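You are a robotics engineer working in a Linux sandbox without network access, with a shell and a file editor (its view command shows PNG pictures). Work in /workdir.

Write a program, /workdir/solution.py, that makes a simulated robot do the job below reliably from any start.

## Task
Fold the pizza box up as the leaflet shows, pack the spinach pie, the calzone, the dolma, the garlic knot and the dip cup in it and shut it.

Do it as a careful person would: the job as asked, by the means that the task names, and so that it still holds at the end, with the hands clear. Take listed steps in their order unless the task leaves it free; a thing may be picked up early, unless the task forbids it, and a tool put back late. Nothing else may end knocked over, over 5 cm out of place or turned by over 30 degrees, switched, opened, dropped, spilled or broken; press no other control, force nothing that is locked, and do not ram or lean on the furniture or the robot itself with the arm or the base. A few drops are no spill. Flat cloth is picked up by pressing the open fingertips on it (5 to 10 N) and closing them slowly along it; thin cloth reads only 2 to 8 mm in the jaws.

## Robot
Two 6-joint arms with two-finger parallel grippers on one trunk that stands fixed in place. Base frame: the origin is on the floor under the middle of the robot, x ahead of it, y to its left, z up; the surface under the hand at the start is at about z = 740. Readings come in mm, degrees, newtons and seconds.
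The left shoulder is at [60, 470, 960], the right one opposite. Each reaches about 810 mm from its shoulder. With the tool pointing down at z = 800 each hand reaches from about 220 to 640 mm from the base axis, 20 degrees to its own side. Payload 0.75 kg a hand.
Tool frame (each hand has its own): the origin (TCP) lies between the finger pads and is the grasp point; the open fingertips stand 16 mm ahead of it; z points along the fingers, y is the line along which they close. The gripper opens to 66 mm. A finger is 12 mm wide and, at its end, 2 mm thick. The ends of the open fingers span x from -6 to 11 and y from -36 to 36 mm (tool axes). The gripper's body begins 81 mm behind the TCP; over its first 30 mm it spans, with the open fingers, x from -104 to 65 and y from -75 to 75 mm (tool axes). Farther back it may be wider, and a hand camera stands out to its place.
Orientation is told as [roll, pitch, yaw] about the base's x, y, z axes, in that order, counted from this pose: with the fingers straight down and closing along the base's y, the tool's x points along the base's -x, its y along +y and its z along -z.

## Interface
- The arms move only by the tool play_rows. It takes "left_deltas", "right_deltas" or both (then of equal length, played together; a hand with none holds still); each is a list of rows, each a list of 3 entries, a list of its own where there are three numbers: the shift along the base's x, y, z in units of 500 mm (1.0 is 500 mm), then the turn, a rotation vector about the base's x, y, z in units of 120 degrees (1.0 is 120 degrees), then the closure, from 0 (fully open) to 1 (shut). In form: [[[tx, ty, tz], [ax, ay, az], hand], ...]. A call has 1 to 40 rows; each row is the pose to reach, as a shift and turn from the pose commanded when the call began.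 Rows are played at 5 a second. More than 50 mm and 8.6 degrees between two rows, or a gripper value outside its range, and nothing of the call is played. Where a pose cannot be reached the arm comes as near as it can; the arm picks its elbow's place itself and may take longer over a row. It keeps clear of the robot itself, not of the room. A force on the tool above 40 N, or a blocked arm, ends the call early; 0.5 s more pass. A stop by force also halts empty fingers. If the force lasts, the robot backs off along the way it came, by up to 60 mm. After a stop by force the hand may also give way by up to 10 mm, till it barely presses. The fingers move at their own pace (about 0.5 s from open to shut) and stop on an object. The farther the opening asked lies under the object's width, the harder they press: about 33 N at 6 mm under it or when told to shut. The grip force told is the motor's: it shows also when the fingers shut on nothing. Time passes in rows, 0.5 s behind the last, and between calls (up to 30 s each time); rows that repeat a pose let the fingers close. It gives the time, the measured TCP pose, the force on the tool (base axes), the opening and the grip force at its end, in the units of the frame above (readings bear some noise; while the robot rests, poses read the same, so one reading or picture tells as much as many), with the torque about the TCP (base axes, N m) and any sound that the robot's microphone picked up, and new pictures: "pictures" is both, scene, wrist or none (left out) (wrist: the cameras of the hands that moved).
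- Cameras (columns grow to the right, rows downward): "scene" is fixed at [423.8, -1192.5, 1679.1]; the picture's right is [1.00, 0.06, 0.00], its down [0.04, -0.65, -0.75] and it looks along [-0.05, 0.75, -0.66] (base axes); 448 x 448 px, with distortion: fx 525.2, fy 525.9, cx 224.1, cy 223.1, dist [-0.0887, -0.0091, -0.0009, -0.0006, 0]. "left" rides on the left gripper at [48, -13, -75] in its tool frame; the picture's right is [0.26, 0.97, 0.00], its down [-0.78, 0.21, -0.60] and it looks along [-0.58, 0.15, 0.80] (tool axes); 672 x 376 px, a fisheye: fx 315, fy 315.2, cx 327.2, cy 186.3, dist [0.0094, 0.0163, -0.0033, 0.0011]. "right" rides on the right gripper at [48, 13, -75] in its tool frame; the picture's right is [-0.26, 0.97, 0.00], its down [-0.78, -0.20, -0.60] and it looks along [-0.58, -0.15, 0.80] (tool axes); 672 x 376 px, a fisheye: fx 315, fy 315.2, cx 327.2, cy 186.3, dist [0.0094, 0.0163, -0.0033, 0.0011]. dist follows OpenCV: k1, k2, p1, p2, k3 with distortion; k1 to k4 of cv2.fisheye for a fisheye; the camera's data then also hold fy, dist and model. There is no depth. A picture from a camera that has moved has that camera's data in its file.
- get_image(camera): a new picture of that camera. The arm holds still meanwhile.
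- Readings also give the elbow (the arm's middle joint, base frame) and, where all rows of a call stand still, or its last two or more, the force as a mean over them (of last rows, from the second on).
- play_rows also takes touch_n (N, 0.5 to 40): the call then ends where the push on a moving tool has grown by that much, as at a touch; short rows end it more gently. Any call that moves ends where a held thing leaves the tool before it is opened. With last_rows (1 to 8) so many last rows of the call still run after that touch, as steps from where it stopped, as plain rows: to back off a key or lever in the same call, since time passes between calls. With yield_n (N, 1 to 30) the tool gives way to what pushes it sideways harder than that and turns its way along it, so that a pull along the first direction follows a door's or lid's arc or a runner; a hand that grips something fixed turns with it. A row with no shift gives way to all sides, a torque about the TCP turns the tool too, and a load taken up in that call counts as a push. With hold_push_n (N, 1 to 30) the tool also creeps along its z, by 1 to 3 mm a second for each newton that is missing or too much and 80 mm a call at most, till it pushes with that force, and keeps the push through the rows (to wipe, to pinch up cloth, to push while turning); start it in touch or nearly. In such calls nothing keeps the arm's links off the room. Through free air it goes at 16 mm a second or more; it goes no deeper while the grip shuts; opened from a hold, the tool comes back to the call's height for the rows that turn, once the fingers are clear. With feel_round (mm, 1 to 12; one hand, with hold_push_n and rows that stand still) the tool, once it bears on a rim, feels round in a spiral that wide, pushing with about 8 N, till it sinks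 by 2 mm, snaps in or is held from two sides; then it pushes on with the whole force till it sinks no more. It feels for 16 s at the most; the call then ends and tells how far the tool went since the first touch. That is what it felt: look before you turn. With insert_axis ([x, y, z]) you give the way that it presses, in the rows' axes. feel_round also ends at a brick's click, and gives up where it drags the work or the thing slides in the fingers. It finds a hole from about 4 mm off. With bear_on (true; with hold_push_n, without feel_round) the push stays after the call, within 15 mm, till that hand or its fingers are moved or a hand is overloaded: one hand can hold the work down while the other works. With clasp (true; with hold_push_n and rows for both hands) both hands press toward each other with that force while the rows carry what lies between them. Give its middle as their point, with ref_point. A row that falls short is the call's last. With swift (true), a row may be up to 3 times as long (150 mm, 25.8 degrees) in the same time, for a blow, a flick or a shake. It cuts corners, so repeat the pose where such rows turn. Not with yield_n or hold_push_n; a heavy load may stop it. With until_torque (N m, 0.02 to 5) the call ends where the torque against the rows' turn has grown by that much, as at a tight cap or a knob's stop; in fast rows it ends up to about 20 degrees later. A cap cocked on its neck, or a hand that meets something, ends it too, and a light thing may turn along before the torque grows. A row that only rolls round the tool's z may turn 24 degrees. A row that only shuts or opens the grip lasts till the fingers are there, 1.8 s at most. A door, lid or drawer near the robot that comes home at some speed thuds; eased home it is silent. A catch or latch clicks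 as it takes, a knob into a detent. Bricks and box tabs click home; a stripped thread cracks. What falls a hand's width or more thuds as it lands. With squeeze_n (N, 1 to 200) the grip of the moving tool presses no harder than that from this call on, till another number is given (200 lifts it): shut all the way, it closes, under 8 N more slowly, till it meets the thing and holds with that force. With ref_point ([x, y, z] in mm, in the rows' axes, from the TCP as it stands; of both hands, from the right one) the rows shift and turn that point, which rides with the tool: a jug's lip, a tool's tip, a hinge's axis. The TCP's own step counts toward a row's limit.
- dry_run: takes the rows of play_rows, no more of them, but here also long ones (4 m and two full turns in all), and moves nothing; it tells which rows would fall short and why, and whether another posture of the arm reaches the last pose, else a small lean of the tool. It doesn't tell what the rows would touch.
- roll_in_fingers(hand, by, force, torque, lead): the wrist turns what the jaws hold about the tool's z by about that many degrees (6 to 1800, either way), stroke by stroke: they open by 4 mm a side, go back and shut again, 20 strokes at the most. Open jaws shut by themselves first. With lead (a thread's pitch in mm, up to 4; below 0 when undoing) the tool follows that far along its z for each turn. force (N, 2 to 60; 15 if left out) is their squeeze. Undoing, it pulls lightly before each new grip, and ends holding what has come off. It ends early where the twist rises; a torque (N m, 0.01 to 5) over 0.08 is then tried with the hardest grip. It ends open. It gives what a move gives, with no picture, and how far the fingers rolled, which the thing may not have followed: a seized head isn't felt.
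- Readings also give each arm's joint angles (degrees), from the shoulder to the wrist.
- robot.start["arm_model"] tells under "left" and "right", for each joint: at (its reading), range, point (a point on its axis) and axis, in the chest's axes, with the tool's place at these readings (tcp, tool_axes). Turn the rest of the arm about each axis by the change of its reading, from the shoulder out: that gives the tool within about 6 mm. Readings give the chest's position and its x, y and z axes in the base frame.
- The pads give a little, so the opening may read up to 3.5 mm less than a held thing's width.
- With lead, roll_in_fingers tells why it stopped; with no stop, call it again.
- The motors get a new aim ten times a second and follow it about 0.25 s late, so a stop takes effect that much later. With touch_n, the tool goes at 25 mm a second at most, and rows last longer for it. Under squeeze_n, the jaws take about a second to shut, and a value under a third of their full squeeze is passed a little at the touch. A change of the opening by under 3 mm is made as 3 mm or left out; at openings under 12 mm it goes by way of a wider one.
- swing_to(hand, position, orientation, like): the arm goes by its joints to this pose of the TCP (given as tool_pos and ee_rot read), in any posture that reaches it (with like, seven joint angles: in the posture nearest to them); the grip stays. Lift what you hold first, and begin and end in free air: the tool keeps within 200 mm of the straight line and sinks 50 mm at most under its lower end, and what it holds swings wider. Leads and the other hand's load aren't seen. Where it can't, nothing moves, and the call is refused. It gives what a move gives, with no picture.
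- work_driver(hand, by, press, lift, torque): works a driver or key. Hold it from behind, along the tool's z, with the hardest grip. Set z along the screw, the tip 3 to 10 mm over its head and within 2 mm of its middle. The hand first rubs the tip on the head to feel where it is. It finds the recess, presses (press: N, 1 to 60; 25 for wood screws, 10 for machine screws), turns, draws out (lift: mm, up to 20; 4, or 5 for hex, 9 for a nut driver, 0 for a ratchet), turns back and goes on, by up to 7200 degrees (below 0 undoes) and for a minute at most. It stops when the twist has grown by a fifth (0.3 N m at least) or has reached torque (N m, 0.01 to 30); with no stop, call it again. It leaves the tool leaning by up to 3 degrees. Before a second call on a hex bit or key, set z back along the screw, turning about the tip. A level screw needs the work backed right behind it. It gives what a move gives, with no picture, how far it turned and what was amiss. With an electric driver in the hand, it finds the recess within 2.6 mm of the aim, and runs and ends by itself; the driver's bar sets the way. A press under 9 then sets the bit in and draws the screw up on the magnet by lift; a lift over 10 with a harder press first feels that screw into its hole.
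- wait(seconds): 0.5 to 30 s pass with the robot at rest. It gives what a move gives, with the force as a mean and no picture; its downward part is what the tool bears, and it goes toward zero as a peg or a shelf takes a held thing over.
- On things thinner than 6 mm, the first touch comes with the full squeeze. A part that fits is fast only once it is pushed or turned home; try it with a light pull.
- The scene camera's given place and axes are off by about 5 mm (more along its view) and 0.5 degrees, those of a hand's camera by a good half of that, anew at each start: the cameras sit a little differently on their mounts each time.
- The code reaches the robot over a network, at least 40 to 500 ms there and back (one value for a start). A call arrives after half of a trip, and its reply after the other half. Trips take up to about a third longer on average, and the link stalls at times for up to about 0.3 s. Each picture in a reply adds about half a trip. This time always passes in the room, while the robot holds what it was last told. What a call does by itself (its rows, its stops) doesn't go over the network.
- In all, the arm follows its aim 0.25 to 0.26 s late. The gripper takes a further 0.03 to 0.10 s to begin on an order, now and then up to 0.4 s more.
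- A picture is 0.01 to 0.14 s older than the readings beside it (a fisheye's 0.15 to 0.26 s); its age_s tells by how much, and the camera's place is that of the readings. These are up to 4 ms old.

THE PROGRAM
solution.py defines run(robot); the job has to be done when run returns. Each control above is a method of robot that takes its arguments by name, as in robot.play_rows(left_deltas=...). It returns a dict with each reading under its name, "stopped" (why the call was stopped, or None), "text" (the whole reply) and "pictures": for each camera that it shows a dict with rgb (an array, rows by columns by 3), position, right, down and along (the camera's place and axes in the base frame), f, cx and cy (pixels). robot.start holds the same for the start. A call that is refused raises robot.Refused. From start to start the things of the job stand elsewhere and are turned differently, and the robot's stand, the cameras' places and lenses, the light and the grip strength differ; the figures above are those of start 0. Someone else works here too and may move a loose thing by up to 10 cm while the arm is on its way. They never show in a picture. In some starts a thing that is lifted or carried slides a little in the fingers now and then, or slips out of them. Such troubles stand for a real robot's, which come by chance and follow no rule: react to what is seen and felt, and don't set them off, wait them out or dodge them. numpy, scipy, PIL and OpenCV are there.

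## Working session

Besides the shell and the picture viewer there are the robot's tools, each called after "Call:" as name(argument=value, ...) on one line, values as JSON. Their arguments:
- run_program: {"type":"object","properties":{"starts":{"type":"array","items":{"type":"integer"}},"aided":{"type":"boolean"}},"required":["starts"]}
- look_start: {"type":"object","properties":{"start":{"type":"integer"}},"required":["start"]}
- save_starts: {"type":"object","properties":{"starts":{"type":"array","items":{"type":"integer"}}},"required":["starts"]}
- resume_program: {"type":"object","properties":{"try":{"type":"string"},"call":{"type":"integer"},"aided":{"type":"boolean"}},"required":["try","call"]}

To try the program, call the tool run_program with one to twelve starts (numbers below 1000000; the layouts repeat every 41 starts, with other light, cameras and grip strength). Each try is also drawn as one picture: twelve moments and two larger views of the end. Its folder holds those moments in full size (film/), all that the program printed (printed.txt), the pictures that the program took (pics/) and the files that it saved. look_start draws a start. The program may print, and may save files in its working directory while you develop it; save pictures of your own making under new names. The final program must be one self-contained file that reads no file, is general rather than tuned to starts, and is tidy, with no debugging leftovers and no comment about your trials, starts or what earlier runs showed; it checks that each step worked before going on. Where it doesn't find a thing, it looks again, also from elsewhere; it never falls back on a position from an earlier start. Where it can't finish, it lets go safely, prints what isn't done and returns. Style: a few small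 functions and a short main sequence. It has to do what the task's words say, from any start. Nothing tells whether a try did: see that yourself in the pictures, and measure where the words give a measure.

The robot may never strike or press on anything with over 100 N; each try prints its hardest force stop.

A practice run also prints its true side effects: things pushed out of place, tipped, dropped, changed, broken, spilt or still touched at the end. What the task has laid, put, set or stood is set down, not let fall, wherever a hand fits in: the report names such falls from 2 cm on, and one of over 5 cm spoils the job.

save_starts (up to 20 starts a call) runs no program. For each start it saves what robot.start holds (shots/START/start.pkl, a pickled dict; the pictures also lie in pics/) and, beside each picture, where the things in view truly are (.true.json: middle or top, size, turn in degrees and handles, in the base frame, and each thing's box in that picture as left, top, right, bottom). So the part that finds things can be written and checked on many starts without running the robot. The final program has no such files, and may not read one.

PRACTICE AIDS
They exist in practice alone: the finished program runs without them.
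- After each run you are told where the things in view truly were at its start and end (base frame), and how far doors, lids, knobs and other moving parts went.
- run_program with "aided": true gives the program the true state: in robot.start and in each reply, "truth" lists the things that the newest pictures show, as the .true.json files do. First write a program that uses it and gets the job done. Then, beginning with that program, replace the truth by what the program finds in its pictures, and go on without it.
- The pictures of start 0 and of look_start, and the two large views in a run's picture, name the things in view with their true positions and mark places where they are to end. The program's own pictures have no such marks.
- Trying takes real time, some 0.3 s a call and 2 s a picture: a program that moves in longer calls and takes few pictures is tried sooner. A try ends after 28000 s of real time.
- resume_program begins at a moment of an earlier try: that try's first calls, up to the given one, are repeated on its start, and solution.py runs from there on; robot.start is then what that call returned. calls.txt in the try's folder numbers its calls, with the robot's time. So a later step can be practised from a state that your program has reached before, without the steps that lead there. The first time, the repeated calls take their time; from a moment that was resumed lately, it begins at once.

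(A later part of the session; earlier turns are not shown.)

```bash
cd /workdir; cat src/a_head.py src/b_arm.py src/c_view.py src/d_box.py
```

```text
"""Fold a pizza box from its flat blank, pack five things in it and shut it.

Units are mm, degrees and newtons. All is planned in the table frame: the base frame raised to the table top
and, where the blank's front points to the right, mirrored, so that the front always lies toward +y. The
"front" arm stands on that side, the "rear" arm on the lid's. The box frame has its origin in the middle of the
box's floor, x toward the side that is far from the robot and y toward the front wall.
"""
import re
from collections import namedtuple
from contextlib import suppress
from copy import deepcopy
from itertools import product

import cv2
import numpy as np
from scipy.optimize import linear_sum_assignment
from scipy.spatial.transform import Rotation

X, Y, Z = np.eye(3)
NONE = np.zeros(3)
TABLE = 740 * Z
DOWN = np.diag([-1., 1, -1])    # the tool's axes with the fingers down, closing along y
TIP = np.array([2.5, 0, 16])    # the middle between the fingertips, in the tool frame
OPEN = 66


class Trouble(Exception):
    """A step cannot go on as planned."""


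def unit(v):
    return v / (np.linalg.norm(v, axis=-1, keepdims=True) + 1e-12)


def cos_sin(angle):
    return np.cos(np.radians(angle)), np.sin(np.radians(angle))


def turn(rotvec):
    return cv2.Rodrigues(np.radians(rotvec, dtype=float))[0]


def rotvec(R):
    return Rotation.from_matrix(R).as_rotvec(degrees=True)


def hand(yaw, lean_x=0, lean_y=0):
    """The tool pointing down, turned by yaw, its upper end then leaned toward +x and +y."""
    return turn([-lean_y, lean_x, 0]) @ turn(yaw * Z) @ DOWN


# ---------------------------------------------------------------- arms

UPPER_ARM, FOREARM, WRIST_TO_TCP = np.array([59.5, 0, 300]), 300, 199.7
GIVE = np.array([.8, .2, .28, .7, .35, 1.])    # how far each joint gives, degrees per N m


class Arm:
    """One arm: its kinematics, where its readings are off, and how it trails its commands."""

    # Errors of the readings: joint zeros, shift of the base, joint flex under weight, camera's shift and turn.
    SPREAD = np.array([3] * 6 + [7] * 3 + [.001, .3, .5, .5, .5, .001] + [4] * 3 + [.3] * 3)

    def __init__(self, side, mirror, reply):
        self.side, self.name = side, 'left' if side * mirror > 0 else 'right'
        self.flip = np.diag([1., mirror, 1])
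        self.shoulder = np.array([60., 470 * side, 220])
        self.error = np.zeros(len(self.SPREAD))
        self.read(reply)
        self.opening = min(self.width, OPEN)
        self.halt()

    def read(self, reply):
        R = Rotation.from_euler('xyz', reply[self.name + '_ee_rot'], degrees=True).as_matrix() @ DOWN
        self.told = self.flip @ (reply[self.name + '_tool_pos'] - TABLE), self.flip @ R @ self.flip
        self.q = self.joints(*self.told)[0]
        self.width, self.posture = reply[self.name + '_width'], reply[self.name + '_joint angles']

    def halt(self):
        """Go on from where the arm has got to. Its command is then only guessed, till it is anchored."""
        self.goal, self.force, self.q_goal, self.heading = self.tip(), NONE, self.q, np.zeros(6)
        self.sent, self.adrift = self.chain(self.q - self.sag(self.q))[:2], True

    def joints(self, tcp, R):
        """The joint angles for a pose, and how far inside its limits the arm stays (negative: outside)."""
        w = tcp - WRIST_TO_TCP * R[:, 2] - self.shoulder
        upper, crook = np.linalg.norm(UPPER_ARM), np.arctan2(UPPER_ARM[0], UPPER_ARM[2])
        bend = np.arccos(np.clip((w @ w - upper ** 2 - FOREARM ** 2) / (2 * upper * FOREARM), -1, 1))
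        lift = np.arctan2(np.hypot(*w[:2]), w[2]) - np.arctan2(FOREARM * np.sin(bend), upper + FOREARM * np.cos(bend))
        q = np.degrees([np.arctan2(w[1], w[0]), lift - crook, bend + crook])
        W = (turn(q[0] * Z) @ turn((q[1] + q[2]) * Y)).T @ R
        q = np.r_[q, np.degrees([np.arctan2(W[1, 2], W[0, 2]), np.arccos(W[2, 2]), np.arctan2(W[2, 1], -W[2, 0])])]
        return q, min(upper + FOREARM - 6 - np.linalg.norm(w), 69.5 - q[1], 125 - q[4], q[4] - 8, 172 - abs(q[5]))

    def chain(self, q):
        """The tool's pose at these joint angles, each joint's axis, and a point on that axis."""
        p, R, axes, points = self.shoulder, np.eye(3), [], []
        for angle, axis, link in zip(q, (Z, Y, Y, Z, Y, Z), (NONE, UPPER_ARM, FOREARM * Z, NONE, NONE, NONE)):
            axes.append(R @ axis)
            points.append(p)
            R = R @ turn(angle * axis)
            p = p + R @ link
        return p + WRIST_TO_TCP * R[:, 2], R, np.array(axes), np.array(points)

    def weight(self, q):
        """The torque (N m) that the links' weight puts on each joint."""
        _, R, axes, points = self.chain(q)
        middles = np.array([(points[1] + points[2]) / 2, (points[2] + points[3]) / 2, points[3] + 100 * R[:, 2]])
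        borne = np.triu(np.tile([7.85, 6.87, 8.83], (3, 1)))[[0, 0, 1, 2, 2, 2]]
        lever = (borne @ middles - borne.sum(1, keepdims=True) * points) / 1000
        return lever[:, 0] * axes[:, 1] - lever[:, 1] * axes[:, 0]

    def sag(self, q):
        return self.weight(q) * [0, .11, .23, .1, .22, 0] + [0, .2, -.2, 0, -.08, 0]

    def true_pose(self, q, error):
        p, R = self.chain(q + error[:6] + error[9:15] * self.weight(q))[:2]
        return p + error[6:9], R

    def tip(self):
        p, R = self.true_pose(self.q, self.error)
        return p + R @ TIP, R

    def solve(self, tip, R):
        """The joint readings with which the fingertips are truly at a pose, and the room left to the limits."""
        q = self.joints(tip - R @ TIP - self.error[6:9], R)[0] - self.error[:6]
        q = q - self.error[9:15] * self.weight(q)
        room = self.joints(tip - R @ TIP - self.error[6:9], R)[1]
        return q, min(room, 69.5 - q[1], 125 - q[4], 172 - abs(q[5]))

    def aim(self, tip, R, force):
        """The command that, against sag and friction, brings the fingertips to a pose and pushes there."""
        q, room = self.solve(tip, R)
        if room < 0:
            raise Trouble(f'the {self.name} arm does not reach {tip.round()}')
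        self.heading, self.q_goal = np.clip(self.heading + (q - self.q_goal) / .08, -1, 1), q
        friction = self.weight(q) * [0, .07, .11, 0, 0, 0] + [.1, .25, .03, .15, .17, .15]
        axes, points = self.chain(q)[2:]
        push = np.cross(axes, tip - points) @ force / 1000
        return self.chain(q + GIVE * push - self.sag(q) + friction * self.heading)[:2]

    def camera(self, view, error):
        p, R = self.true_pose(view.q, error)
        return p + R @ (view.mount[0] + error[15:18]), R @ turn(error[18:]) @ view.mount[1]


class Tripod:
    """What carries the scene camera."""

    SPREAD = np.array([7] * 3 + [.6] * 3)
    name, q, told = 'scene', None, (NONE, np.eye(3))

    def __init__(self, mirror):
        self.flip, self.error = np.diag([1., mirror, 1]), np.zeros(6)

    def camera(self, view, error):
        return view.mount[0] + error[:3], turn(error[3:]) @ view.mount[1]


# ---------------------------------------------------------------- pictures

def sample(image, uv):
    """The image's values at pixel positions of any shape; 0 outside it."""
    grid = np.float32(uv).reshape(len(uv), -1, 2)
    values = cv2.remap(np.float32(image), grid, None, cv2.INTER_LINEAR)
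    return values.reshape(uv.shape[:-1] + image.shape[2:])


class View:
    """A picture, its camera, and its colours as they differ from the table's."""

    def __init__(self, picture, carrier):
        self.picture, self.carrier, self.q = picture, carrier, carrier.q
        p, R = carrier.told
        axes = carrier.flip @ np.array([picture['right'], picture['down'], picture['along']]).T
        self.mount = R.T @ (carrier.flip @ (picture['position'] - TABLE) - p), R.T @ axes
        self.slip = np.zeros(6)    # what the carrier's errors leave unexplained in this one picture
        self.place()
        self.classify()

    def classify(self):
        rgb = cv2.GaussianBlur(np.float32(self.picture['rgb']), (0, 0), .7) + 4
        greenish = (rgb[..., 1] > 1.1 * rgb[..., 0]) & (rgb[..., 1] > .95 * rgb[..., 2]) & (rgb[..., 1] > 60)
        rgb /= np.median(rgb[greenish], axis=0) if greenish.any() else 128
        red, green, blue = np.moveaxis(rgb, 2, 0)
        warm, blue, light = np.log(red / green), np.log(blue / green), np.log(green)
        self.redness = red - green
        self.table = (abs(warm) < .12) & (abs(blue) < .11) & (light > -1)
        self.card = (warm > .22) & (blue < -.02) & (light > -.9)
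        yellow = -blue - warm / 3
        self.food = {'dough': (yellow > .07 - .2 * np.minimum(light, 0)) & (warm > .22) & (light > -.5),
                     'blue': (blue > .3) & (warm < .1),
                     'leaf': (yellow > .11) & (warm < .26) & (light < -.22) & (light > -1.3)}

    def place(self):
        p, axes = self.carrier.camera(self, self.carrier.error)
        self.eye, self.axes = p + self.slip[:3], turn(self.slip[3:]) @ axes

    def pixels(self, seen):
        """The pixels of points given in the camera's axes."""
        c, k = self.picture, self.picture['dist']
        x, y, z = np.moveaxis(seen, -1, 0)
        if c['model'] == 'fisheye':
            r = np.hypot(x, y) + 1e-9
            angle = np.arctan2(r, z)
            scale = angle * np.polyval([*k[3::-1], 1], angle ** 2) / r
            x, y = x * scale, y * scale
        else:
            x, y = x / z, y / z
            r2 = np.minimum(x * x + y * y, 1)
            scale = np.polyval([k[4], k[1], k[0], 1], r2) + 2 * (k[2] * y + k[3] * x)
            x, y = x * scale + k[3] * r2, y * scale + k[2] * r2
        return np.stack([c['f'] * x + c['cx'], c['fy'] * y + c['cy']], -1)

    def project(self, points):
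        return self.pixels((points - self.eye) @ self.axes)

    def cover(self, polygons):
        """The pixels that these polygons cover."""
        mask = np.zeros(self.table.shape, np.uint8)
        for polygon in polygons:
            cv2.fillPoly(mask, [np.int32(self.project(polygon) * 8)], 1, shift=3)
        return mask

    def votes(self):
        return np.float32(self.card) - self.table


# ---------------------------------------------------------------- the box

Panel = namedtuple('Panel', 'parent hinge out rim along')


def panel(parent, out, corners):
    """A panel of the flat blank. Its first corner lies on its crease; `out` points away from that."""
    corners = np.array([(x, y, 1.5) for x, y in corners])
    rim, along = [], []
    for a, b in zip(corners, np.roll(corners, -1, 0)):
        count = int(np.linalg.norm(b - a) / 6) + 1
        rim += list(np.linspace(a, b, count, endpoint=False))
        along += [NONE] + [unit(b - a)] * (count - 1)
    return Panel(parent, corners[0], out, np.array(rim), np.array(along))


def blank():
    def across(*half):
        return half + tuple((-x, y) for x, y in half[::-1])

    panels = {
        'floor': panel(None, X, across((91.5, -96.7), (91.5, 96.6))),
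        'front wall': panel('floor', Y, across((91.5, 96.6), (91.5, 145.5))),
        'wall top': panel('front wall', Y, across((87.6, 145.5), (87.6, 152.3))),
        'inner wall': panel('wall top', Y, across((87.6, 152.3), (87.6, 198), (67, 198), (64, 201), (34, 201), (31, 198))),
        'back wall': panel('floor', -Y, across((91.5, -96.7), (91.5, -145.7))),
        'lid': panel('back wall', -Y, across((87, -145.7), (87, -328.5))),
        'flap': panel('lid', -Y, across((84.3, -328.5), (74.3, -368.5)))}
    for s, name in ((1, 'far'), (-1, 'near')):
        for part, parent, out, corners in (
                ('side', 'floor', s * X, ((91.5, -93.3), (140.7, -93.3), (140.7, 93.3), (91.5, 93.3))),
                ('front ear', name + ' side', Y, ((94, 93.3), (138.7, 93.3), (138.7, 136.5), (127.5, 151.6), (94, 151.6))),
                ('back ear', name + ' side', -Y, ((94, -93.3), (138.7, -93.3), (138.7, -133.5), (127.5, -148.6), (94, -148.6))),
                ('wing', 'lid', s * X, ((87, -147), (99.5, -156), (111.5, -168.3), (120.8, -183), (126.6, -198),
                                        (126.6, -304), (87, -323.5)))):
            panels[f'{name} {part}'] = panel(parent, out, [(s * x, y) for x, y in corners])
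    return panels


PANELS = blank()
CREASES = list(PANELS)[1:]


class Box:
    """Where the box lies and how far each crease is folded."""

    def __init__(self, x=0., y=0., yaw=0.):
        self.pose = np.array([x, y, yaw], float)
        self.angle = dict.fromkeys(CREASES, 0.)

    def frame(self):
        return np.array([*self.pose[:2], 0]), turn(self.pose[2] * Z)

    def placed(self, frame=None):
        """For each panel, the shift and turn that take it from the flat blank to where it is now."""
        moves = {'floor': frame or self.frame()}
        for name in CREASES:
            part = PANELS[name]
            shift, R = moves[part.parent]
            fold = turn(self.angle[name] * np.cross(part.out, Z))
            moves[name] = shift + R @ (part.hinge - fold @ part.hinge), R @ fold
        return moves

    def faces(self, frame=None):
        return [shift + (PANELS[name].rim + half * Z) @ R.T
                for name, (shift, R) in self.placed(frame).items() for half in (-1.5, 1.5)]

    def height(self):
        return max(49, *(face[:, 2].max() for face in self.faces()))

    def rims(self):
        """Points on the panels' rims: place, direction, panel's normal, and motion per degree of each crease."""
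        moves, rows = self.placed(), []
        for name, (shift, R) in moves.items():
            points = shift + PANELS[name].rim @ R.T
            motion, carrier = np.zeros((len(points), len(CREASES), 3)), name
            while carrier != 'floor':
                part, (origin, Q) = PANELS[carrier], moves[carrier]
                axis = np.radians(Q @ np.cross(part.out, Z))
                motion[:, CREASES.index(carrier)] = np.cross(axis, points - origin - Q @ part.hinge)
                carrier = part.parent
            rows.append((points, PANELS[name].along @ R.T, np.tile(R[:, 2], (len(points), 1)), motion))
        return [np.concatenate(column) for column in zip(*rows)]
```

```bash
cd /workdir; cat src/e_fit.py src/e_food.py
```

```text
def match_outline(view, rims, faces, reach):
    """Look, within `reach` pixels of the box's expected outline, for steps from card to table.

    Returns which rim points have one, how far off it is (pixels), and the pixels that each moves per mm.
    """
    points, along, normal = rims[:3]
    uv, mask = view.project(points), view.cover(faces)
    out = unit(view.project(points + along) - uv) @ [[0, 1], [-1, 0]]
    half = abs(((view.project(points + 1.5 * normal) - uv) * out).sum(1))[:, None]
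    out *= 1 - 2 * (sample(mask, uv + (half + 2) * out) > .5)[:, None]
    edge = uv + half * out
    free = sum(sample(mask, edge + k * out) for k in (2, 4, 6)) < .5
    index = np.flatnonzero(free & along.any(1) & (sample(mask, edge - 3 * out) > .5))
    if not len(index):
        return index, np.zeros(0), np.zeros((0, 3))
    steps = np.arange(-reach, reach + .1, .5)

    def profile(image, shift):
        return sample(image, edge[index, None] + (steps + shift)[:, None] * out[index, None])

    drop = profile(view.redness, -1) - profile(view.redness, 1)
    score = drop * (profile(view.card, -3) > .5) * (profile(view.table, 3.5) > .5) / (1 + (steps / reach) ** 2)
    peak = (abs(steps - steps[score.argmax(1), None]) <= 1.5) * np.maximum(drop - .04, 0) ** 2
    found = score.max(1) > .05
    index, offset = index[found], (peak @ steps)[found] / peak.sum(1)[found]
    gain = [((view.project(points[index] + axis) - uv[index]) * out[index]).sum(1) for axis in (X, Y, Z)]
    return index, offset, np.transpose(gain)


def camera_motion(view):
    """The camera's shift and turn for one unit of each of its carrier's errors."""
    carrier = view.carrier
    p, axes = carrier.camera(view, carrier.error)
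    moved = [carrier.camera(view, carrier.error + step) for step in .01 * np.eye(len(carrier.error))]
    return np.array([np.r_[q - p, rotvec(other @ axes.T)] for q, other in moved]).T / .01


def fingertip_offsets(view):
    """Where the open fingers' outer corners show in the plane of their tips, less where they belong."""
    offsets = []
    for s in (1, -1):
        plane = grid(np.arange(-8, 20, .1), s * np.arange(22, 48, .1), TIP[2])
        value = sample(view.picture['rgb'].max(2), view.pixels((plane - view.mount[0]) @ view.mount[1]))
        _, labels, stats, _ = cv2.connectedComponentsWithStats(np.uint8(value <= np.percentile(value, [5, 60]).mean()))
        i, j = np.nonzero(labels == 1 + stats[1:, cv2.CC_STAT_AREA].argmax())
        corner = np.argsort(i - j)[-30:]
        offsets.append(plane[i[corner], j[corner], :2].mean(0) - [7.9, 33.6 * s])
    return np.array(offsets)


class Gauge:
    """Fits the box, and with it the errors of arms and cameras, to the box's outline in pictures."""

    SLIP = np.array([.8] * 3 + [.12] * 3)

    def __init__(self, carriers):
        self.carriers = carriers
        ends = np.cumsum([len(c.SPREAD) for c in carriers])
        self.slot = {c: slice(end - len(c.SPREAD), end) for c, end in zip(carriers, ends)}
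        self.known = np.diag(np.concatenate([c.SPREAD for c in carriers]) ** -2.)
        self.errors = np.zeros(ends[-1])

    def adopt(self, errors):
        for carrier, slot in self.slot.items():
            carrier.error = errors[slot]

    def sight_fingers(self, views):
        """Learn how a hand's camera sits, from where the fingertips show in its pictures."""
        J, offsets = np.zeros((4, len(self.errors))), np.median([fingertip_offsets(v) for v in views], axis=0)
        for s, rows in ((1, J[:2]), (-1, J[2:])):
            ray = np.array([7.9, 33.6 * s, TIP[2]]) - views[0].mount[0]
            onto_plane = (np.eye(3) - np.outer(ray, Z) / ray[2])[:2]
            rows[:, self.slot[views[0].carrier]][:, 15:] = -onto_plane @ np.c_[np.eye(3), np.radians(np.cross(np.eye(3), ray).T)]
        self.known = self.known + J.T @ J / .15 ** 2
        self.errors = self.errors + np.linalg.solve(self.known, J.T @ (offsets.ravel() - J @ self.errors) / .15 ** 2)
        self.adopt(self.errors)

    def fit(self, box, views, doubt, reaches):
        """Fit `box` in place. `doubt` is how far each crease may be from its present angle.

        Returns the outline's support (matched points), and the errors with what is then known of them.
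        """
        n, m = len(self.errors), 3 + len(CREASES)
        start = np.r_[self.errors, box.pose, list(box.angle.values()), np.zeros(6 * len(views))]
        prior = np.diag(np.r_[np.ones(n), 100, 100, 30, [doubt[c] for c in CREASES], np.tile(self.SLIP, len(views))] ** -2.)
        prior[:n, :n] = self.known
        x, motions = start.copy(), [camera_motion(view) for view in views]
        for reach in reaches:
            A, b, support = prior.copy(), prior @ (start - x), []
            rims, faces = box.rims(), box.faces()
            for i, view in enumerate(views):
                view.slip = x[n + m + 6 * i:][:6]
                view.place()
                index, offset, gain = match_outline(view, rims, faces, reach)
                points, J = rims[0][index], np.zeros((len(index), len(x)))
                camera = -np.c_[gain, np.radians(np.cross(points - view.eye, gain))].reshape(-1, 6)
                J[:, self.slot[view.carrier]] = camera @ motions[i]
                J[:, n:n + 3] = np.c_[gain[:, :2], np.radians(np.cross(points - box.frame()[0], gain)[:, 2])]
                J[:, n + 3:n + m] = np.einsum('pck,pk->pc', rims[3][index], gain)
                J[:, n + m + 6 * i:][:, :6] = camera
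                weight = 1 / (1 + reach ** 2 / 16) / (1 + (4 * offset / reach) ** 2)
                A += J.T @ (J * weight[:, None])
                b += J.T @ (offset * weight)
                support.append((abs(offset) < 1.2).sum())
            x = x + np.linalg.solve(A, b)
            self.adopt(x[:n])
            box.pose, box.angle = x[n:n + 3], dict(zip(CREASES, x[n + 3:n + m]))
        self.adopt(self.errors)
        return np.array(support), (x[:n], np.linalg.inv(np.linalg.inv(A)[:n, :n]))

    def learn(self, errors, known):
        self.errors, self.known = errors, known
        self.adopt(errors)


def grid(xs, ys, z=0.):
    return np.stack(np.broadcast_arrays(np.asarray(xs, float)[:, None], ys, z), -1)


MAP_STEP = 4
MAP = grid(np.arange(0, 900, MAP_STEP), np.arange(-720, 720, MAP_STEP))


def search(box, views, yaws):
    """The pose at which the box's plan best covers the card that the pictures show on the table."""
    seen = sum(sample(view.votes(), view.project(MAP)) for view in views) * np.float32(MAP[..., 0] > 150)
    size, best = 110, (-np.inf, None)
    seen = cv2.copyMakeBorder(np.tanh(seen / 2), *[size] * 4, cv2.BORDER_CONSTANT, value=0)
    for yaw in yaws:
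        plan = np.zeros((2 * size + 1,) * 2, np.uint8)
        for face in box.faces((NONE, turn(yaw * Z))):
            cv2.fillPoly(plan, [np.int32(np.round(face[:, 1::-1] / MAP_STEP)) + size], 1)
        plan = np.float32(2. * plan - cv2.dilate(plan, cv2.getStructuringElement(cv2.MORPH_ELLIPSE, (17, 17))))
        _, score, _, (j, i) = cv2.minMaxLoc(cv2.matchTemplate(seen, plan, cv2.TM_CCORR))
        if score > best[0]:
            best = score, np.array([*MAP[i, j, :2], yaw])
    return best[1]


def scan_crease(box, name, views):
    """Set a crease to the angle at which the box covers the most card and the least table."""
    votes, expected, scores = [view.votes() for view in views], box.angle[name], {}
    for angle in range(-60 if 'ear' in name.split() else 0, 141, 5):
        box.angle[name] = angle
        faces = box.faces()
        covered = sum((view.cover(faces) * vote).sum() for view, vote in zip(views, votes))
        scores[angle] = covered - 2 * abs(angle - expected)
    box.angle[name] = max(scores, key=scores.get)


def misfit(box, views):
    """The share of the box's place in the pictures at which the table shows instead."""
    faces = box.faces()
    masks = [cv2.erode(view.cover(faces), np.ones((5, 5))) > 0 for view in views]
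    table, card = (sum(getattr(view, kind)[mask].sum() for view, mask in zip(views, masks)) for kind in ('table', 'card'))
    return table / (table + card + 100)


# ---------------------------------------------------------------- the foods

def ring(a, b, z, y=0):
    return [(a * c, y + b * s, z) for c, s in zip(*cos_sin(np.arange(0, 360, 20)))]


def both_halves(z, *half):
    return [(s * x, y, z) for x, y in half for s in (1, -1)]


# shape: points whose hull shows in that colour, with the jaws closing along y; level: the height at which it
# is gripped, `depth` behind the fingertips; turns: the yaws at which it looks and grips differently.
Kind = namedtuple('Kind', 'colour shape width level depth turns')
PIE = (32, -20), (29, -23), (3, 22)
KINDS = {
    'spinach pie': Kind('dough', both_halves(0, *PIE) + both_halves(17, *PIE) + both_halves(22, (24, -18), (2, 15)),
                        46, 11, 7, range(0, 360, 5)),
    'calzone': Kind('dough', both_halves(3, (39, -21), (37, -5), (28, 10), (15, 18), (0, 20)) + ring(33, 17, 13, -3)
                    + ring(18, 9, 22, -3), 41, 11, 7, range(0, 360, 5)),
    'dolma': Kind('leaf', both_halves(10, (27, -12), (29, 0), (27, 12)) + both_halves(1, (26, -6), (26, 6))
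                  + both_halves(20, (26, -6), (26, 6)), 24, 11, 7, range(0, 180, 5)),
    'garlic knot': Kind('dough', ring(17, 17, 1) + ring(21, 21, 9) + ring(14, 14, 21), 41, 11, 7, [0]),
    'dip cup': Kind('blue', ring(27, 27, 24), 54, 22, 14, [0])}
LIKE, FAINT = .73, .5    # the scores from which a food counts as seen: anywhere, and where it is expected or hard to see


def evidence(view, colour, box, known):
    """Per pixel: 1 where a food of that colour shows, -1 where table, card or another food does, else 0.

    The `known` foods of the same colour are left out.
    """
    own = view.food[colour]
    if colour == 'dough':
        own = own | view.card & (cv2.dilate(view.cover(box.faces()), np.ones((7, 7))) == 0)
    votes = np.where(own, 1., -np.float32(view.table | view.card | np.any(list(view.food.values()), axis=0)))
    for name, (x, y, yaw) in known.items():
        if KINDS[name].colour == colour:
            hull = cv2.convexHull(np.int32(view.project(np.array(KINDS[name].shape) @ turn(yaw * Z).T + [x, y, 3])))
            cv2.fillConvexPoly(votes, hull, 0)
    return votes


def clearness(view, spot):
    """How much a view tells about a spot: the nearer and the steeper, the more."""
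    ray = view.eye - spot
    return (200 * ray[..., 2] / (ray ** 2).sum(-1)) ** 2


def examine(name, views, box, known, spot, radius, step=1.):
    """The pose (x, y, yaw) near a spot at which a food best explains the pictures, and how well (1: fully)."""
    kind, size = KINDS[name], int(56 / step)
    span = step * np.arange(-size - int(radius / step), size + int(radius / step) + 1)
    patch = grid(spot[0] + span, spot[1] + span, kind.level)
    middle = patch[len(span) // 2, len(span) // 2]
    seen = [(sample(evidence(view, kind.colour, box, known), view.project(patch)), view) for view in views]
    seen = [(image, view.eye - middle, clearness(view, middle) * abs(image).mean()) for image, view in seen]
    seen = sorted(seen, key=lambda s: -s[2])[:3]
    floor, best = .05 * sum(s[2] for s in seen) + 1e-9, (-1, None)
    for yaw in kind.turns:
        shape, sums = np.array(kind.shape) @ turn(yaw * Z).T, 0
        for image, ray, weight in seen:
            flat = shape - (shape[:, 2:] - kind.level) * ray / ray[2]
            inside = np.zeros((2 * size + 1,) * 2, np.uint8)
            cv2.fillConvexPoly(inside, cv2.convexHull(np.int32(8 * (flat[:, 1::-1] / step + size))), 1, shift=3)
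            around = (cv2.distanceTransform(1 - inside, cv2.DIST_L2, 3) < 8 / step) - inside
            sums = sums + weight * np.array([cv2.matchTemplate(part, np.float32(mask / mask.sum()), cv2.TM_CCORR)
                                             for mask in (inside, around) for part in (image, abs(image))])
        score = (sums[0] / (sums[1] + floor) - sums[2] / (sums[3] + floor)) / 2
        if score.max() > best[0]:
            i, j = np.mean(np.nonzero(score > score.max() - .01), axis=1)
            best = score.max(), np.array([*(patch[size, size, :2] + step * np.array([i, j])), yaw])
    return best[1], best[0]


def find_foods(views, box, known):
    """For each food but the known ones, its likeliest pose anywhere on the table, and how well that fits."""
    names, found = [name for name in KINDS if name not in known], {}
    for colour in {KINDS[name].colour for name in names}:
        wanted = [name for name in names if KINDS[name].colour == colour]
        plane = MAP + KINDS[wanted[0]].level * Z
        seen = [sample(evidence(view, colour, box, known), view.project(plane)) * clearness(view, plane) for view in views]
        share = sum(seen) / (np.abs(seen).sum(0) + .01)
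        peaks = (cv2.blur(share, (5, 5)) - cv2.blur(share, (25, 25))) * (MAP[..., 0] > 170) * (cv2.blur(share, (3, 3)) > .2)
        spots = []
        while peaks.max() > .4 and len(spots) < len(wanted) + 4:
            spots.append(MAP[np.unravel_index(peaks.argmax(), peaks.shape)])
            peaks[np.linalg.norm(MAP - spots[-1], axis=-1) < 46] = 0
        fits = [[examine(name, views, box, known, spot, 24, 2.) for spot in spots] for name in wanted]
        scores = np.array([[score for _, score in row] for row in fits]).reshape(len(wanted), len(spots))
        for i, j in zip(*linear_sum_assignment(scores, maximize=True)):
            found[wanted[i]] = fits[i][j]
    return found


def footprint(name, pose):
    """A food's outline seen from above."""
    plan = cv2.convexHull(np.float32(KINDS[name].shape)[:, :2].copy())[:, 0]
    return np.c_[plan, np.zeros(len(plan))] @ turn(pose[2] * Z).T + [*pose[:2], 0]


def is_gone(name, pose, views):
    """Whether some picture shows the bare table where a food should be."""
    outline = footprint(name, pose)
    core = .3 * outline.mean(0) + .7 * outline + KINDS[name].level * Z
    return any(view.table[view.cover([core]) > 0].sum() > max(20, .85 * view.cover([core]).sum()) for view in views)


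def in_box(box, name, pose, slack=0):
    """Whether a food lies on the part of the floor that is to hold the foods, or within `slack` mm of it."""
    origin, axes = box.frame()
    return (abs((footprint(name, pose) - origin) @ axes + 2 * Y)[:, :2] <= 77 + slack).all()
```

```bash
cd /workdir; cat src/f_move.py src/g_job.py src/h_room.py
```

```text
# ---------------------------------------------------------------- motion

# A waypoint: the fingertips' place, the tool's axes, the opening (None: as it is) and the force to push with.
Way = namedtuple('Way', 'tip R opening force', defaults=(None, NONE))


def by_finger(point, R, side, opening, force=NONE):
    """The waypoint that puts the inner tip of one finger, the one toward `side`, on a point."""
    corner = [np.clip(-100 * R[2, 0], -6, 6), np.sign(R[:, 1] @ side) * opening / 2, 0]
    return Way(point - R @ corner, R, opening, force)


def between(start, end, count):
    """`count` even steps from one pose to another."""
    twist = rotvec(end[1] @ start[1].T)
    return [(start[0] + (end[0] - start[0]) * k, turn(twist * k) @ start[1]) for k in np.arange(1, count + 1) / count]


def steps_needed(start, end, mm, degrees):
    return int(max(np.linalg.norm(end[0] - start[0]) / mm, np.linalg.norm(rotvec(end[1] @ start[1].T)) / degrees) + .9999)


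class Hands:
    """Moves the arms by waypoints given in one frame."""

    def __init__(self, job, frame=(NONE, np.eye(3))):
        self.robot, self.arms, self.backdrop, (self.origin, self.axes) = job.robot, job.arms, job.backdrop, frame
        self.clicks = 0

    def outward(self, tip, R):
        return self.origin + self.axes @ tip, self.axes @ R

    def inward(self, tip, R):
        return self.axes.T @ (tip - self.origin), self.axes.T @ R

    def goal(self, arm):
        return Way(*self.inward(*arm.goal), None, self.axes.T @ arm.force)

    def miss(self, arm):
        """How far the fingertips are from where they were sent."""
        return self.axes.T @ (arm.tip()[0] - arm.goal[0])

    def note(self, reply):
        for arm in self.arms:
            arm.read(reply)
        self.clicks += (reply.get('heard') or '').count('click')
        return reply

    def wait(self, seconds):
        self.note(self.robot.wait(seconds=seconds))

    def anchor(self, arm):
        """Rows count from the last command: make that known by giving it as an absolute pose, in free air."""
        p, R = arm.flip @ arm.sent[0] + TABLE, Rotation.from_matrix(arm.flip @ arm.sent[1] @ arm.flip @ DOWN)
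        with suppress(self.robot.Refused):    # then it is tried again at the next halt
            self.note(self.robot.swing_to(hand=arm.name, position=p.tolist(), like=list(arm.posture),
                                          orientation=R.as_euler('xyz', degrees=True).tolist()))
            arm.adrift = False

    def play(self, rows, carrying=False, **options):
        """Play rows of (TCP, axes, opening) for each arm, in as many calls as it takes."""
        while True:
            fine = {arm: [] for arm in rows}
            for row in zip(*rows.values()):
                last = [done[-1] if done else arm.sent for arm, done in fine.items()]
                count = max(1, *(steps_needed(a, b, 48, 8.4) for a, b in zip(last, row)))
                for done, a, b in zip(fine.values(), last, row):
                    done += [(*pose, b[2]) for pose in between(a, b, count)]
            total = len(next(iter(fine.values())))
            played, call = min(total, 40), dict(options, **({'pictures': 'none'} if total > 40 else {}))
            for arm, done in fine.items():
                call[arm.name + '_deltas'] = [
                    [(arm.flip @ (p - arm.sent[0]) / 500).tolist(),
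                     (rotvec(arm.flip @ R @ arm.sent[1].T @ arm.flip) / 120).tolist(), float(1 - opening / OPEN)]
                    for p, R, opening in done[:played]]
                arm.sent = done[played - 1][:2]
            reply = self.note(self.robot.play_rows(**call))
            for arm in rows:
                arm.adrift |= f'{arm.name} hand out of reach' in reply['text']
            if 'left the tool' in (reply['stopped'] or '') and not carrying:
                played = min(int(re.search(r'row (\d+)', reply['stopped'])[1]), total - 1)
                for arm in self.arms:    # any stop resets the commands of both hands
                    fine.setdefault(arm, [(*arm.sent, arm.opening)] * total)
                    arm.sent, arm.adrift = arm.told, True
            elif reply['stopped']:
                for arm in self.arms:
                    arm.halt()
                raise Trouble(reply['stopped'])
            if played == total:
                return reply
            rows = {arm: done[played:] for arm, done in fine.items()}

    def move_both(self, plans, step=25, twist=6, hold=0, **options):
        """Take each arm through its waypoints, in rows of at most `step` mm and `twist` degrees."""
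        rows = {arm: [] for arm in plans}
        for ways in zip(*plans.values()):
            ends = [(*self.outward(way.tip, way.R), self.axes @ way.force) for way in ways]
            count = max(max(steps_needed(arm.goal, end, step, twist), int(np.linalg.norm(end[2] - arm.force) / 3 + .999), 1)
                        for arm, end in zip(plans, ends))
            for arm, way, end in zip(plans, ways, ends):
                if way.opening is not None:
                    arm.opening = np.clip(way.opening, 0, OPEN)
                forces = np.linspace(arm.force, end[2], count + 1)[1:]
                rows[arm] += [(*arm.aim(*pose, f), arm.opening) for pose, f in zip(between(arm.goal, end, count), forces)]
                arm.goal, arm.force = end[:2], end[2]
        return self.play({arm: done + done[-1:] * hold for arm, done in rows.items()}, **options)

    def move(self, arm, *ways, **options):
        return self.move_both({arm: ways}, **options)

    def move_against(self, arm, holder, *ways, **options):
        """Move one arm while the other, which holds the box down, takes up a share of its push."""
        grip = self.goal(holder)
        holds = [grip._replace(force=grip.force * Z - .55 * way.force * (X + Y)) for way in ways]
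        return self.move_both({arm: ways, holder: holds}, **options)

    def leaned(self, arm, tip, R):
        """R, leaned toward the arm's shoulder as far as the reach asks."""
        p, Q = self.outward(tip, R)
        axis = unit(np.cross(Z, arm.shoulder - p))
        for angle in range(50):
            if arm.solve(p, turn(angle * axis) @ Q)[1] > 2:
                return self.axes.T @ turn(angle * axis) @ Q
        return R

    def is_clear(self, way):
        """Whether the open hand at a waypoint keeps off what stands behind the box."""
        return self.backdrop.around(hand_points(Way(*self.outward(way.tip, way.R), OPEN))) > 20

    def held_back(self, arm, tip, R, limit):
        """A waypoint within reach, and no further from the robot than x = `limit`."""
        tip = tip - max(self.outward(tip, R)[0][0] - limit, 0) * self.axes[0]
        return Way(tip, self.leaned(arm, tip, R))

    def swing(self, arm, start, end, limit):
        """Waypoints of a swing by the joints, at an even climb, that goes no further out than x = `limit`."""
        start, end = (self.held_back(arm, way.tip, way.R, limit) for way in (start, end))
        first, last = (arm.joints(p - R @ TIP, R)[0] for p, R in (self.outward(*way[:2]) for way in (start, end)))
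        count, ways = int(max(abs(last - first).max() / 6, np.linalg.norm(end.tip - start.tip) / 35)) + 1, [start]
        for k in np.arange(1, count + 1) / count:
            p, R = arm.chain(first + (last - first) * k)[:2]
            tip, R = self.inward(p + R @ TIP, R)
            tip[2] = start.tip[2] + (end.tip[2] - start.tip[2]) * k
            ways.append(self.held_back(arm, tip, R, limit))
        return ways

    def travel(self, arm, way, height=85, **options):
        """Ease off, rise to `height`, swing over, clear of the backdrop, and come down at a waypoint."""
        here, ways = self.goal(arm), []
        if arm.force.any():
            ways += [Way(here.tip + rise * Z, here.R) for rise in (0, 2, 6, 12)]
        start, end = (self.held_back(arm, np.r_[w.tip[:2], max(w.tip[2], height)], w.R, np.inf) for w in (here, way))
        if here.tip[2] < height - 12:
            ways.append(start)
        if arm.adrift:
            self.move(arm, *ways, start)
            self.anchor(arm)
            ways = []
        for limit in range(750, 340, -25):
            swing = self.swing(arm, start, end, limit)
            if height < CARRY or all(map(self.is_clear, swing)):
                break
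        for step in [*swing, end]:
            if steps_needed((ways or [here])[-1], step, 1, 1) > 1:
                ways.append(step._replace(opening=way.opening))
        reply = self.move(arm, *ways, way, step=35, twist=7.5, **options)
        if (arm.adrift or np.linalg.norm(self.miss(arm)) > 14) and 'out of reach' not in reply['text']:
            self.anchor(arm)
        return reply


# ---------------------------------------------------------------- looking

# Poses from which the front hand looks, as (x, y, z, yaw, lean toward x, lean toward y); the rear one mirrors them.
ASIDE = (330, 420, 240, 0, 25, 0)
SURVEY = ((340, 170, 240, 0, 25, 0), (420, 200, 220, -150, -15, 0), (400, 330, 220, -90, 0, -15),
          (380, 300, 220, 70, 0, 15), ASIDE)
SURVEY_AGAIN = ((300, 300, 240, 30, 15, 0), (440, 420, 220, -120, -10, -10), (430, 460, 220, 20, 10, 10), ASIDE)
# These are counted from the middle of the blank.
MIDDLE = -80 * Y
LOOKOUT = (0, 250, 170, -90, 0, -10)
CLOSE = ((-60, 200, 90, 0, -10, 25), (20, 140, 110, 30, -30, 10), (0, 110, 100, 90, 0, 25), (0, 50, 120, -90, 0, 35),
         (40, 170, 110, -160, 10, 10), (90, 200, 100, -90, 10, 15), (-80, 210, 100, -60, -20, 10), LOOKOUT)
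ASKEW = ((-70, 170, 170, -50, 0, 10), (60, 200, 170, -130, 0, 0), LOOKOUT)
WIDE, NARROW = (45, 35, 25, 16, 10, 6, 4, 3, 3), (20, 14, 9, 6, 4, 3, 3)    # how far edges are sought, round by round


class Job:
    """The robot, and what it knows of the box, the foods and the table."""

    def __init__(self, robot, reply, mirror):
        self.robot = robot
        self.arms = self.front, self.rear = Arm(1, mirror, reply), Arm(-1, mirror, reply)
        self.scene, self.mirror = Tripod(mirror), mirror
        self.gauge = Gauge([*self.arms, self.scene])
        self.box, self.foods = Box(), {}
        self.ground, self.edge = np.ones(MAP.shape[:2], bool), 0
        self.backdrop = Backdrop(self.ground)
        self.bent = {}    # how far each crease has been bent at the most
        self.felt = set()    # creases that the fingers know to be folded
        self.measured, self.clicks = False, 0
        self.fallen = set()    # foods that have slipped from the fingers and were not set down since
        self.barred = []    # grips that an arm has fallen short of, as (food, arm, the tool's axes)

    @property
    def table(self):
        return Hands(self)

    @property
    def hands(self):
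        return Hands(self, self.box.frame())

    def stand(self, hands, arm, pose, about=NONE, **options):
        x, y, z, yaw, lean_x, lean_y = pose
        tip, R = about + [x, arm.side * y, z], hand(arm.side * yaw, lean_x, arm.side * lean_y)
        for limit in range(650, 340, -15):
            if hands.is_clear(way := hands.held_back(arm, tip, R, limit)):
                break
        return hands.travel(arm, way._replace(opening=OPEN), height=self.box.height() + 36, **options)

    def pictures(self, poses, about_box=False):
        """Views of both hands from these poses, and the scene camera's."""
        hands, about = (self.hands, MIDDLE) if about_box else (self.table, NONE)
        order = sorted(self.arms, key=lambda arm: arm.force[2] < -1)
        if len(poses) > 1:
            for arm in order:
                self.stand(hands, arm, poses[-1], about)
        views = [View(self.stand(hands, arm, pose, about, hold=2, pictures='wrist')['pictures'][arm.name], arm)
                 for arm in order for pose in poses]
        return views + [self.scene_view()]

    def scene_view(self):
        return View(self.robot.get_image(camera='scene')['pictures']['scene'], self.scene)

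    def confirm_box(self):
        if misfit(self.box, [self.scene_view()]) > .04:
            raise Trouble('the box has been moved')

    def move_box(self, box):
        """Take over a new state of the box; the foods in it have gone along."""
        (before, Q), (origin, R) = self.box.frame(), box.frame()
        for name in [name for name, pose in self.foods.items() if in_box(self.box, name, pose, 15)]:
            x, y, yaw = self.foods[name]
            self.foods[name] = np.r_[(origin + R @ Q.T @ ([x, y, 0] - before))[:2], yaw + box.pose[2] - self.box.pose[2]]
        self.box = box

    def fit_box(self, views, changed=(), yaws=(), learn=False):
        """Fit the box to the views, after a search over these yaws if any; tells whether it fits well."""
        box = deepcopy(self.box)
        if len(yaws):
            box.pose = search(box, views, yaws)
        for name in [name for name in changed if name not in self.felt]:
            scan_crease(box, name, views)
        doubt = {name: 8 if name in changed else 2 if abs(angle) > 3 else .2 for name, angle in box.angle.items()}
        if 'inner wall' in self.felt:
            doubt.update({'wall top': .2, 'inner wall': .2})
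        support, knowledge = self.gauge.fit(box, views, doubt, WIDE if len(yaws) else NARROW)
        if support.sum() < 35 * len(views) or misfit(box, views) > .02:
            return False
        self.move_box(box)
        if learn:
            self.gauge.learn(*knowledge)
        return True

    def locate(self, changed=(), poses=(LOOKOUT,), learn=False):
        """Find where the box lies now and how the named creases stand."""
        for poses, about_box in ((poses, True), (ASKEW, True), (SURVEY, False)):
            views = self.pictures(poses, about_box)
            around = self.box.pose[2] + np.arange(-40, 41, 4)
            if (self.fit_box(views, changed, learn=learn) or self.fit_box(views, changed, around, learn)
                    or self.fit_box(views, [name for name in CREASES if name not in self.felt], around)):
                break
        else:
            raise Trouble('the box is not to be seen')
        if gone := [name for name, pose in self.foods.items() if is_gone(name, pose, views)]:
            self.seek_foods(gone)

    def seek_foods(self, names, views=()):
        """Find the named foods, in these views or else in new ones."""
        missing, views = set(names), list(views)
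        known = {name: pose for name, pose in self.foods.items() if name not in names and in_box(self.box, name, pose, 15)}
        for poses in ([()] if views else []) + [SURVEY, SURVEY_AGAIN]:
            views = (self.pictures(poses) if poses else []) + views
            for name, (pose, score) in find_foods(views, self.box, known).items():
                hard_to_see = name in self.fallen or poses is SURVEY_AGAIN or in_box(self.box, name, pose, 20)
                if score > (FAINT if name in missing and hard_to_see else LIKE):
                    self.foods[name] = pose
                    missing.discard(name)
            if not missing:
                return
        raise Trouble('not to be seen: ' + ', '.join(missing))

    def chart_ground(self, views):
        """Note where the table top is free to be seen, or lies under the blank or a food, and where its near edge is."""
        ground = np.uint8(sum(sample(view.table, view.project(MAP)) for view in views) > .9)
        for outline in self.box.faces() + [footprint(*food) for food in self.foods.items()]:
            cv2.fillPoly(ground, [np.int32((outline - MAP[0, 0])[:, 1::-1] / MAP_STEP + .5)], 1)
        ground = cv2.morphologyEx(ground, cv2.MORPH_OPEN, np.ones((3, 3)))
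        self.ground = cv2.morphologyEx(ground, cv2.MORPH_CLOSE, np.ones((11, 11))) > 0
        self.edge = np.median(MAP[self.ground.argmax(0), 0, 0][abs(MAP[0, :, 1]) < 450])
        self.backdrop = Backdrop(self.ground)


def survey(robot, reply, mirror=1):
    """Look over the table: find the blank and the foods, and take the measure of arms and cameras."""
    job, views = Job(robot, reply, mirror), []
    for poses in (SURVEY, SURVEY_AGAIN):
        views += job.pictures(poses)
        if poses is SURVEY:
            for arm in job.arms:
                job.gauge.sight_fingers([view for view in views if view.carrier is arm])
        if job.fit_box(views, yaws=range(-180, 180, 5), learn=True):
            break
    else:
        raise Trouble('the blank is not to be seen')
    if abs(job.box.pose[2]) > 90 and mirror > 0:
        return survey(robot, robot.wait(seconds=.5), -1)
    job.seek_foods(KINDS, views)
    job.chart_ground(views)
    return job


# ---------------------------------------------------------------- room for the hand

PLATFORM_X, PLATFORM_Z = 184, 114    # the robot's own stand reaches this far over the table
PEDESTAL = 122    # the radius kept free round each arm's foot
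BANDS = (6, 27, 53, PLATFORM_Z, 170)    # heights from which on the room is charted


def hand_points(way):
    """Points on the fingers, on the underside of the gripper's body and on the wrist."""
    fingers = [(2.5 + x * (6 + back / 10), s * (way.opening / 2 + y * min(2 + .47 * back, 22)), 16 - back)
               for back in range(0, 97, 6) for x in (-1, 0, 1) for y in (0, .33, .67, 1) for s in (1, -1)]
    body = [grid(np.linspace(*xs, 9), np.linspace(-y, y, 9), z).reshape(-1, 3)
            for xs, y, z in (((-28, 28), 75, -81.), ((-104, 70), 30, -81.), ((40, 70), 30, -65.), ((-35, 35), 35, -200.))]
    return way.tip + (np.vstack([fingers, *body]) - TIP) @ way.R.T


class Backdrop:
    """How far points are from what hides the far part of the table. That is taken to lean back like the leaflet."""

    def __init__(self, ground):
        self.map = MAP_STEP * cv2.distanceTransform(np.uint8(ground | (MAP[..., 0] < 500)), cv2.DIST_L2, 5).clip(0, 99) - 8

    def around(self, points):
        cells = (points - MAP[0, 0] - .33 * points[:, 2:] * X)[:, :2] / MAP_STEP + .5
        return self.map[tuple(np.int32(np.clip(cells, 0, np.array(self.map.shape) - 1)).T)].min()


class Room:
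    """How far points are, sideways, from the box's walls, the foods, the robot's stand and the backdrop."""

    STEP = 2

    def __init__(self, job, without=None):
        foods = [footprint(name, pose) + 25 * Z for name, pose in job.foods.items() if name != without]
        self.backdrop, self.maps = job.backdrop, []
        for level in BANDS:
            taken = np.zeros(2 * np.array(MAP.shape[:2]), np.uint8)
            taken[:PLATFORM_X // self.STEP] = level < PLATFORM_Z
            for i, j in self.cells(np.array([arm.shoulder for arm in job.arms])).tolist():
                cv2.circle(taken, (j, i), PEDESTAL // self.STEP, 1, -1)
            for outline in job.box.faces() + foods:
                if outline[:, 2].max() > level:
                    cv2.fillPoly(taken, [self.cells(outline)[:, ::-1].copy()], 1)
            self.maps.append(self.STEP * cv2.distanceTransform(1 - taken, cv2.DIST_L2, 5) - 1)
        self.maps = np.array(self.maps)

    def cells(self, points):
        return np.int32(np.clip((points - MAP[0, 0])[:, :2] / self.STEP + .5, 0, np.array(MAP.shape[:2]) * 2 - 1))

    def around(self, points):
        bands = np.searchsorted(BANDS[1:], points[:, 2])
        return min(self.maps[(bands, *self.cells(points).T)].min(), self.backdrop.around(points))
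```

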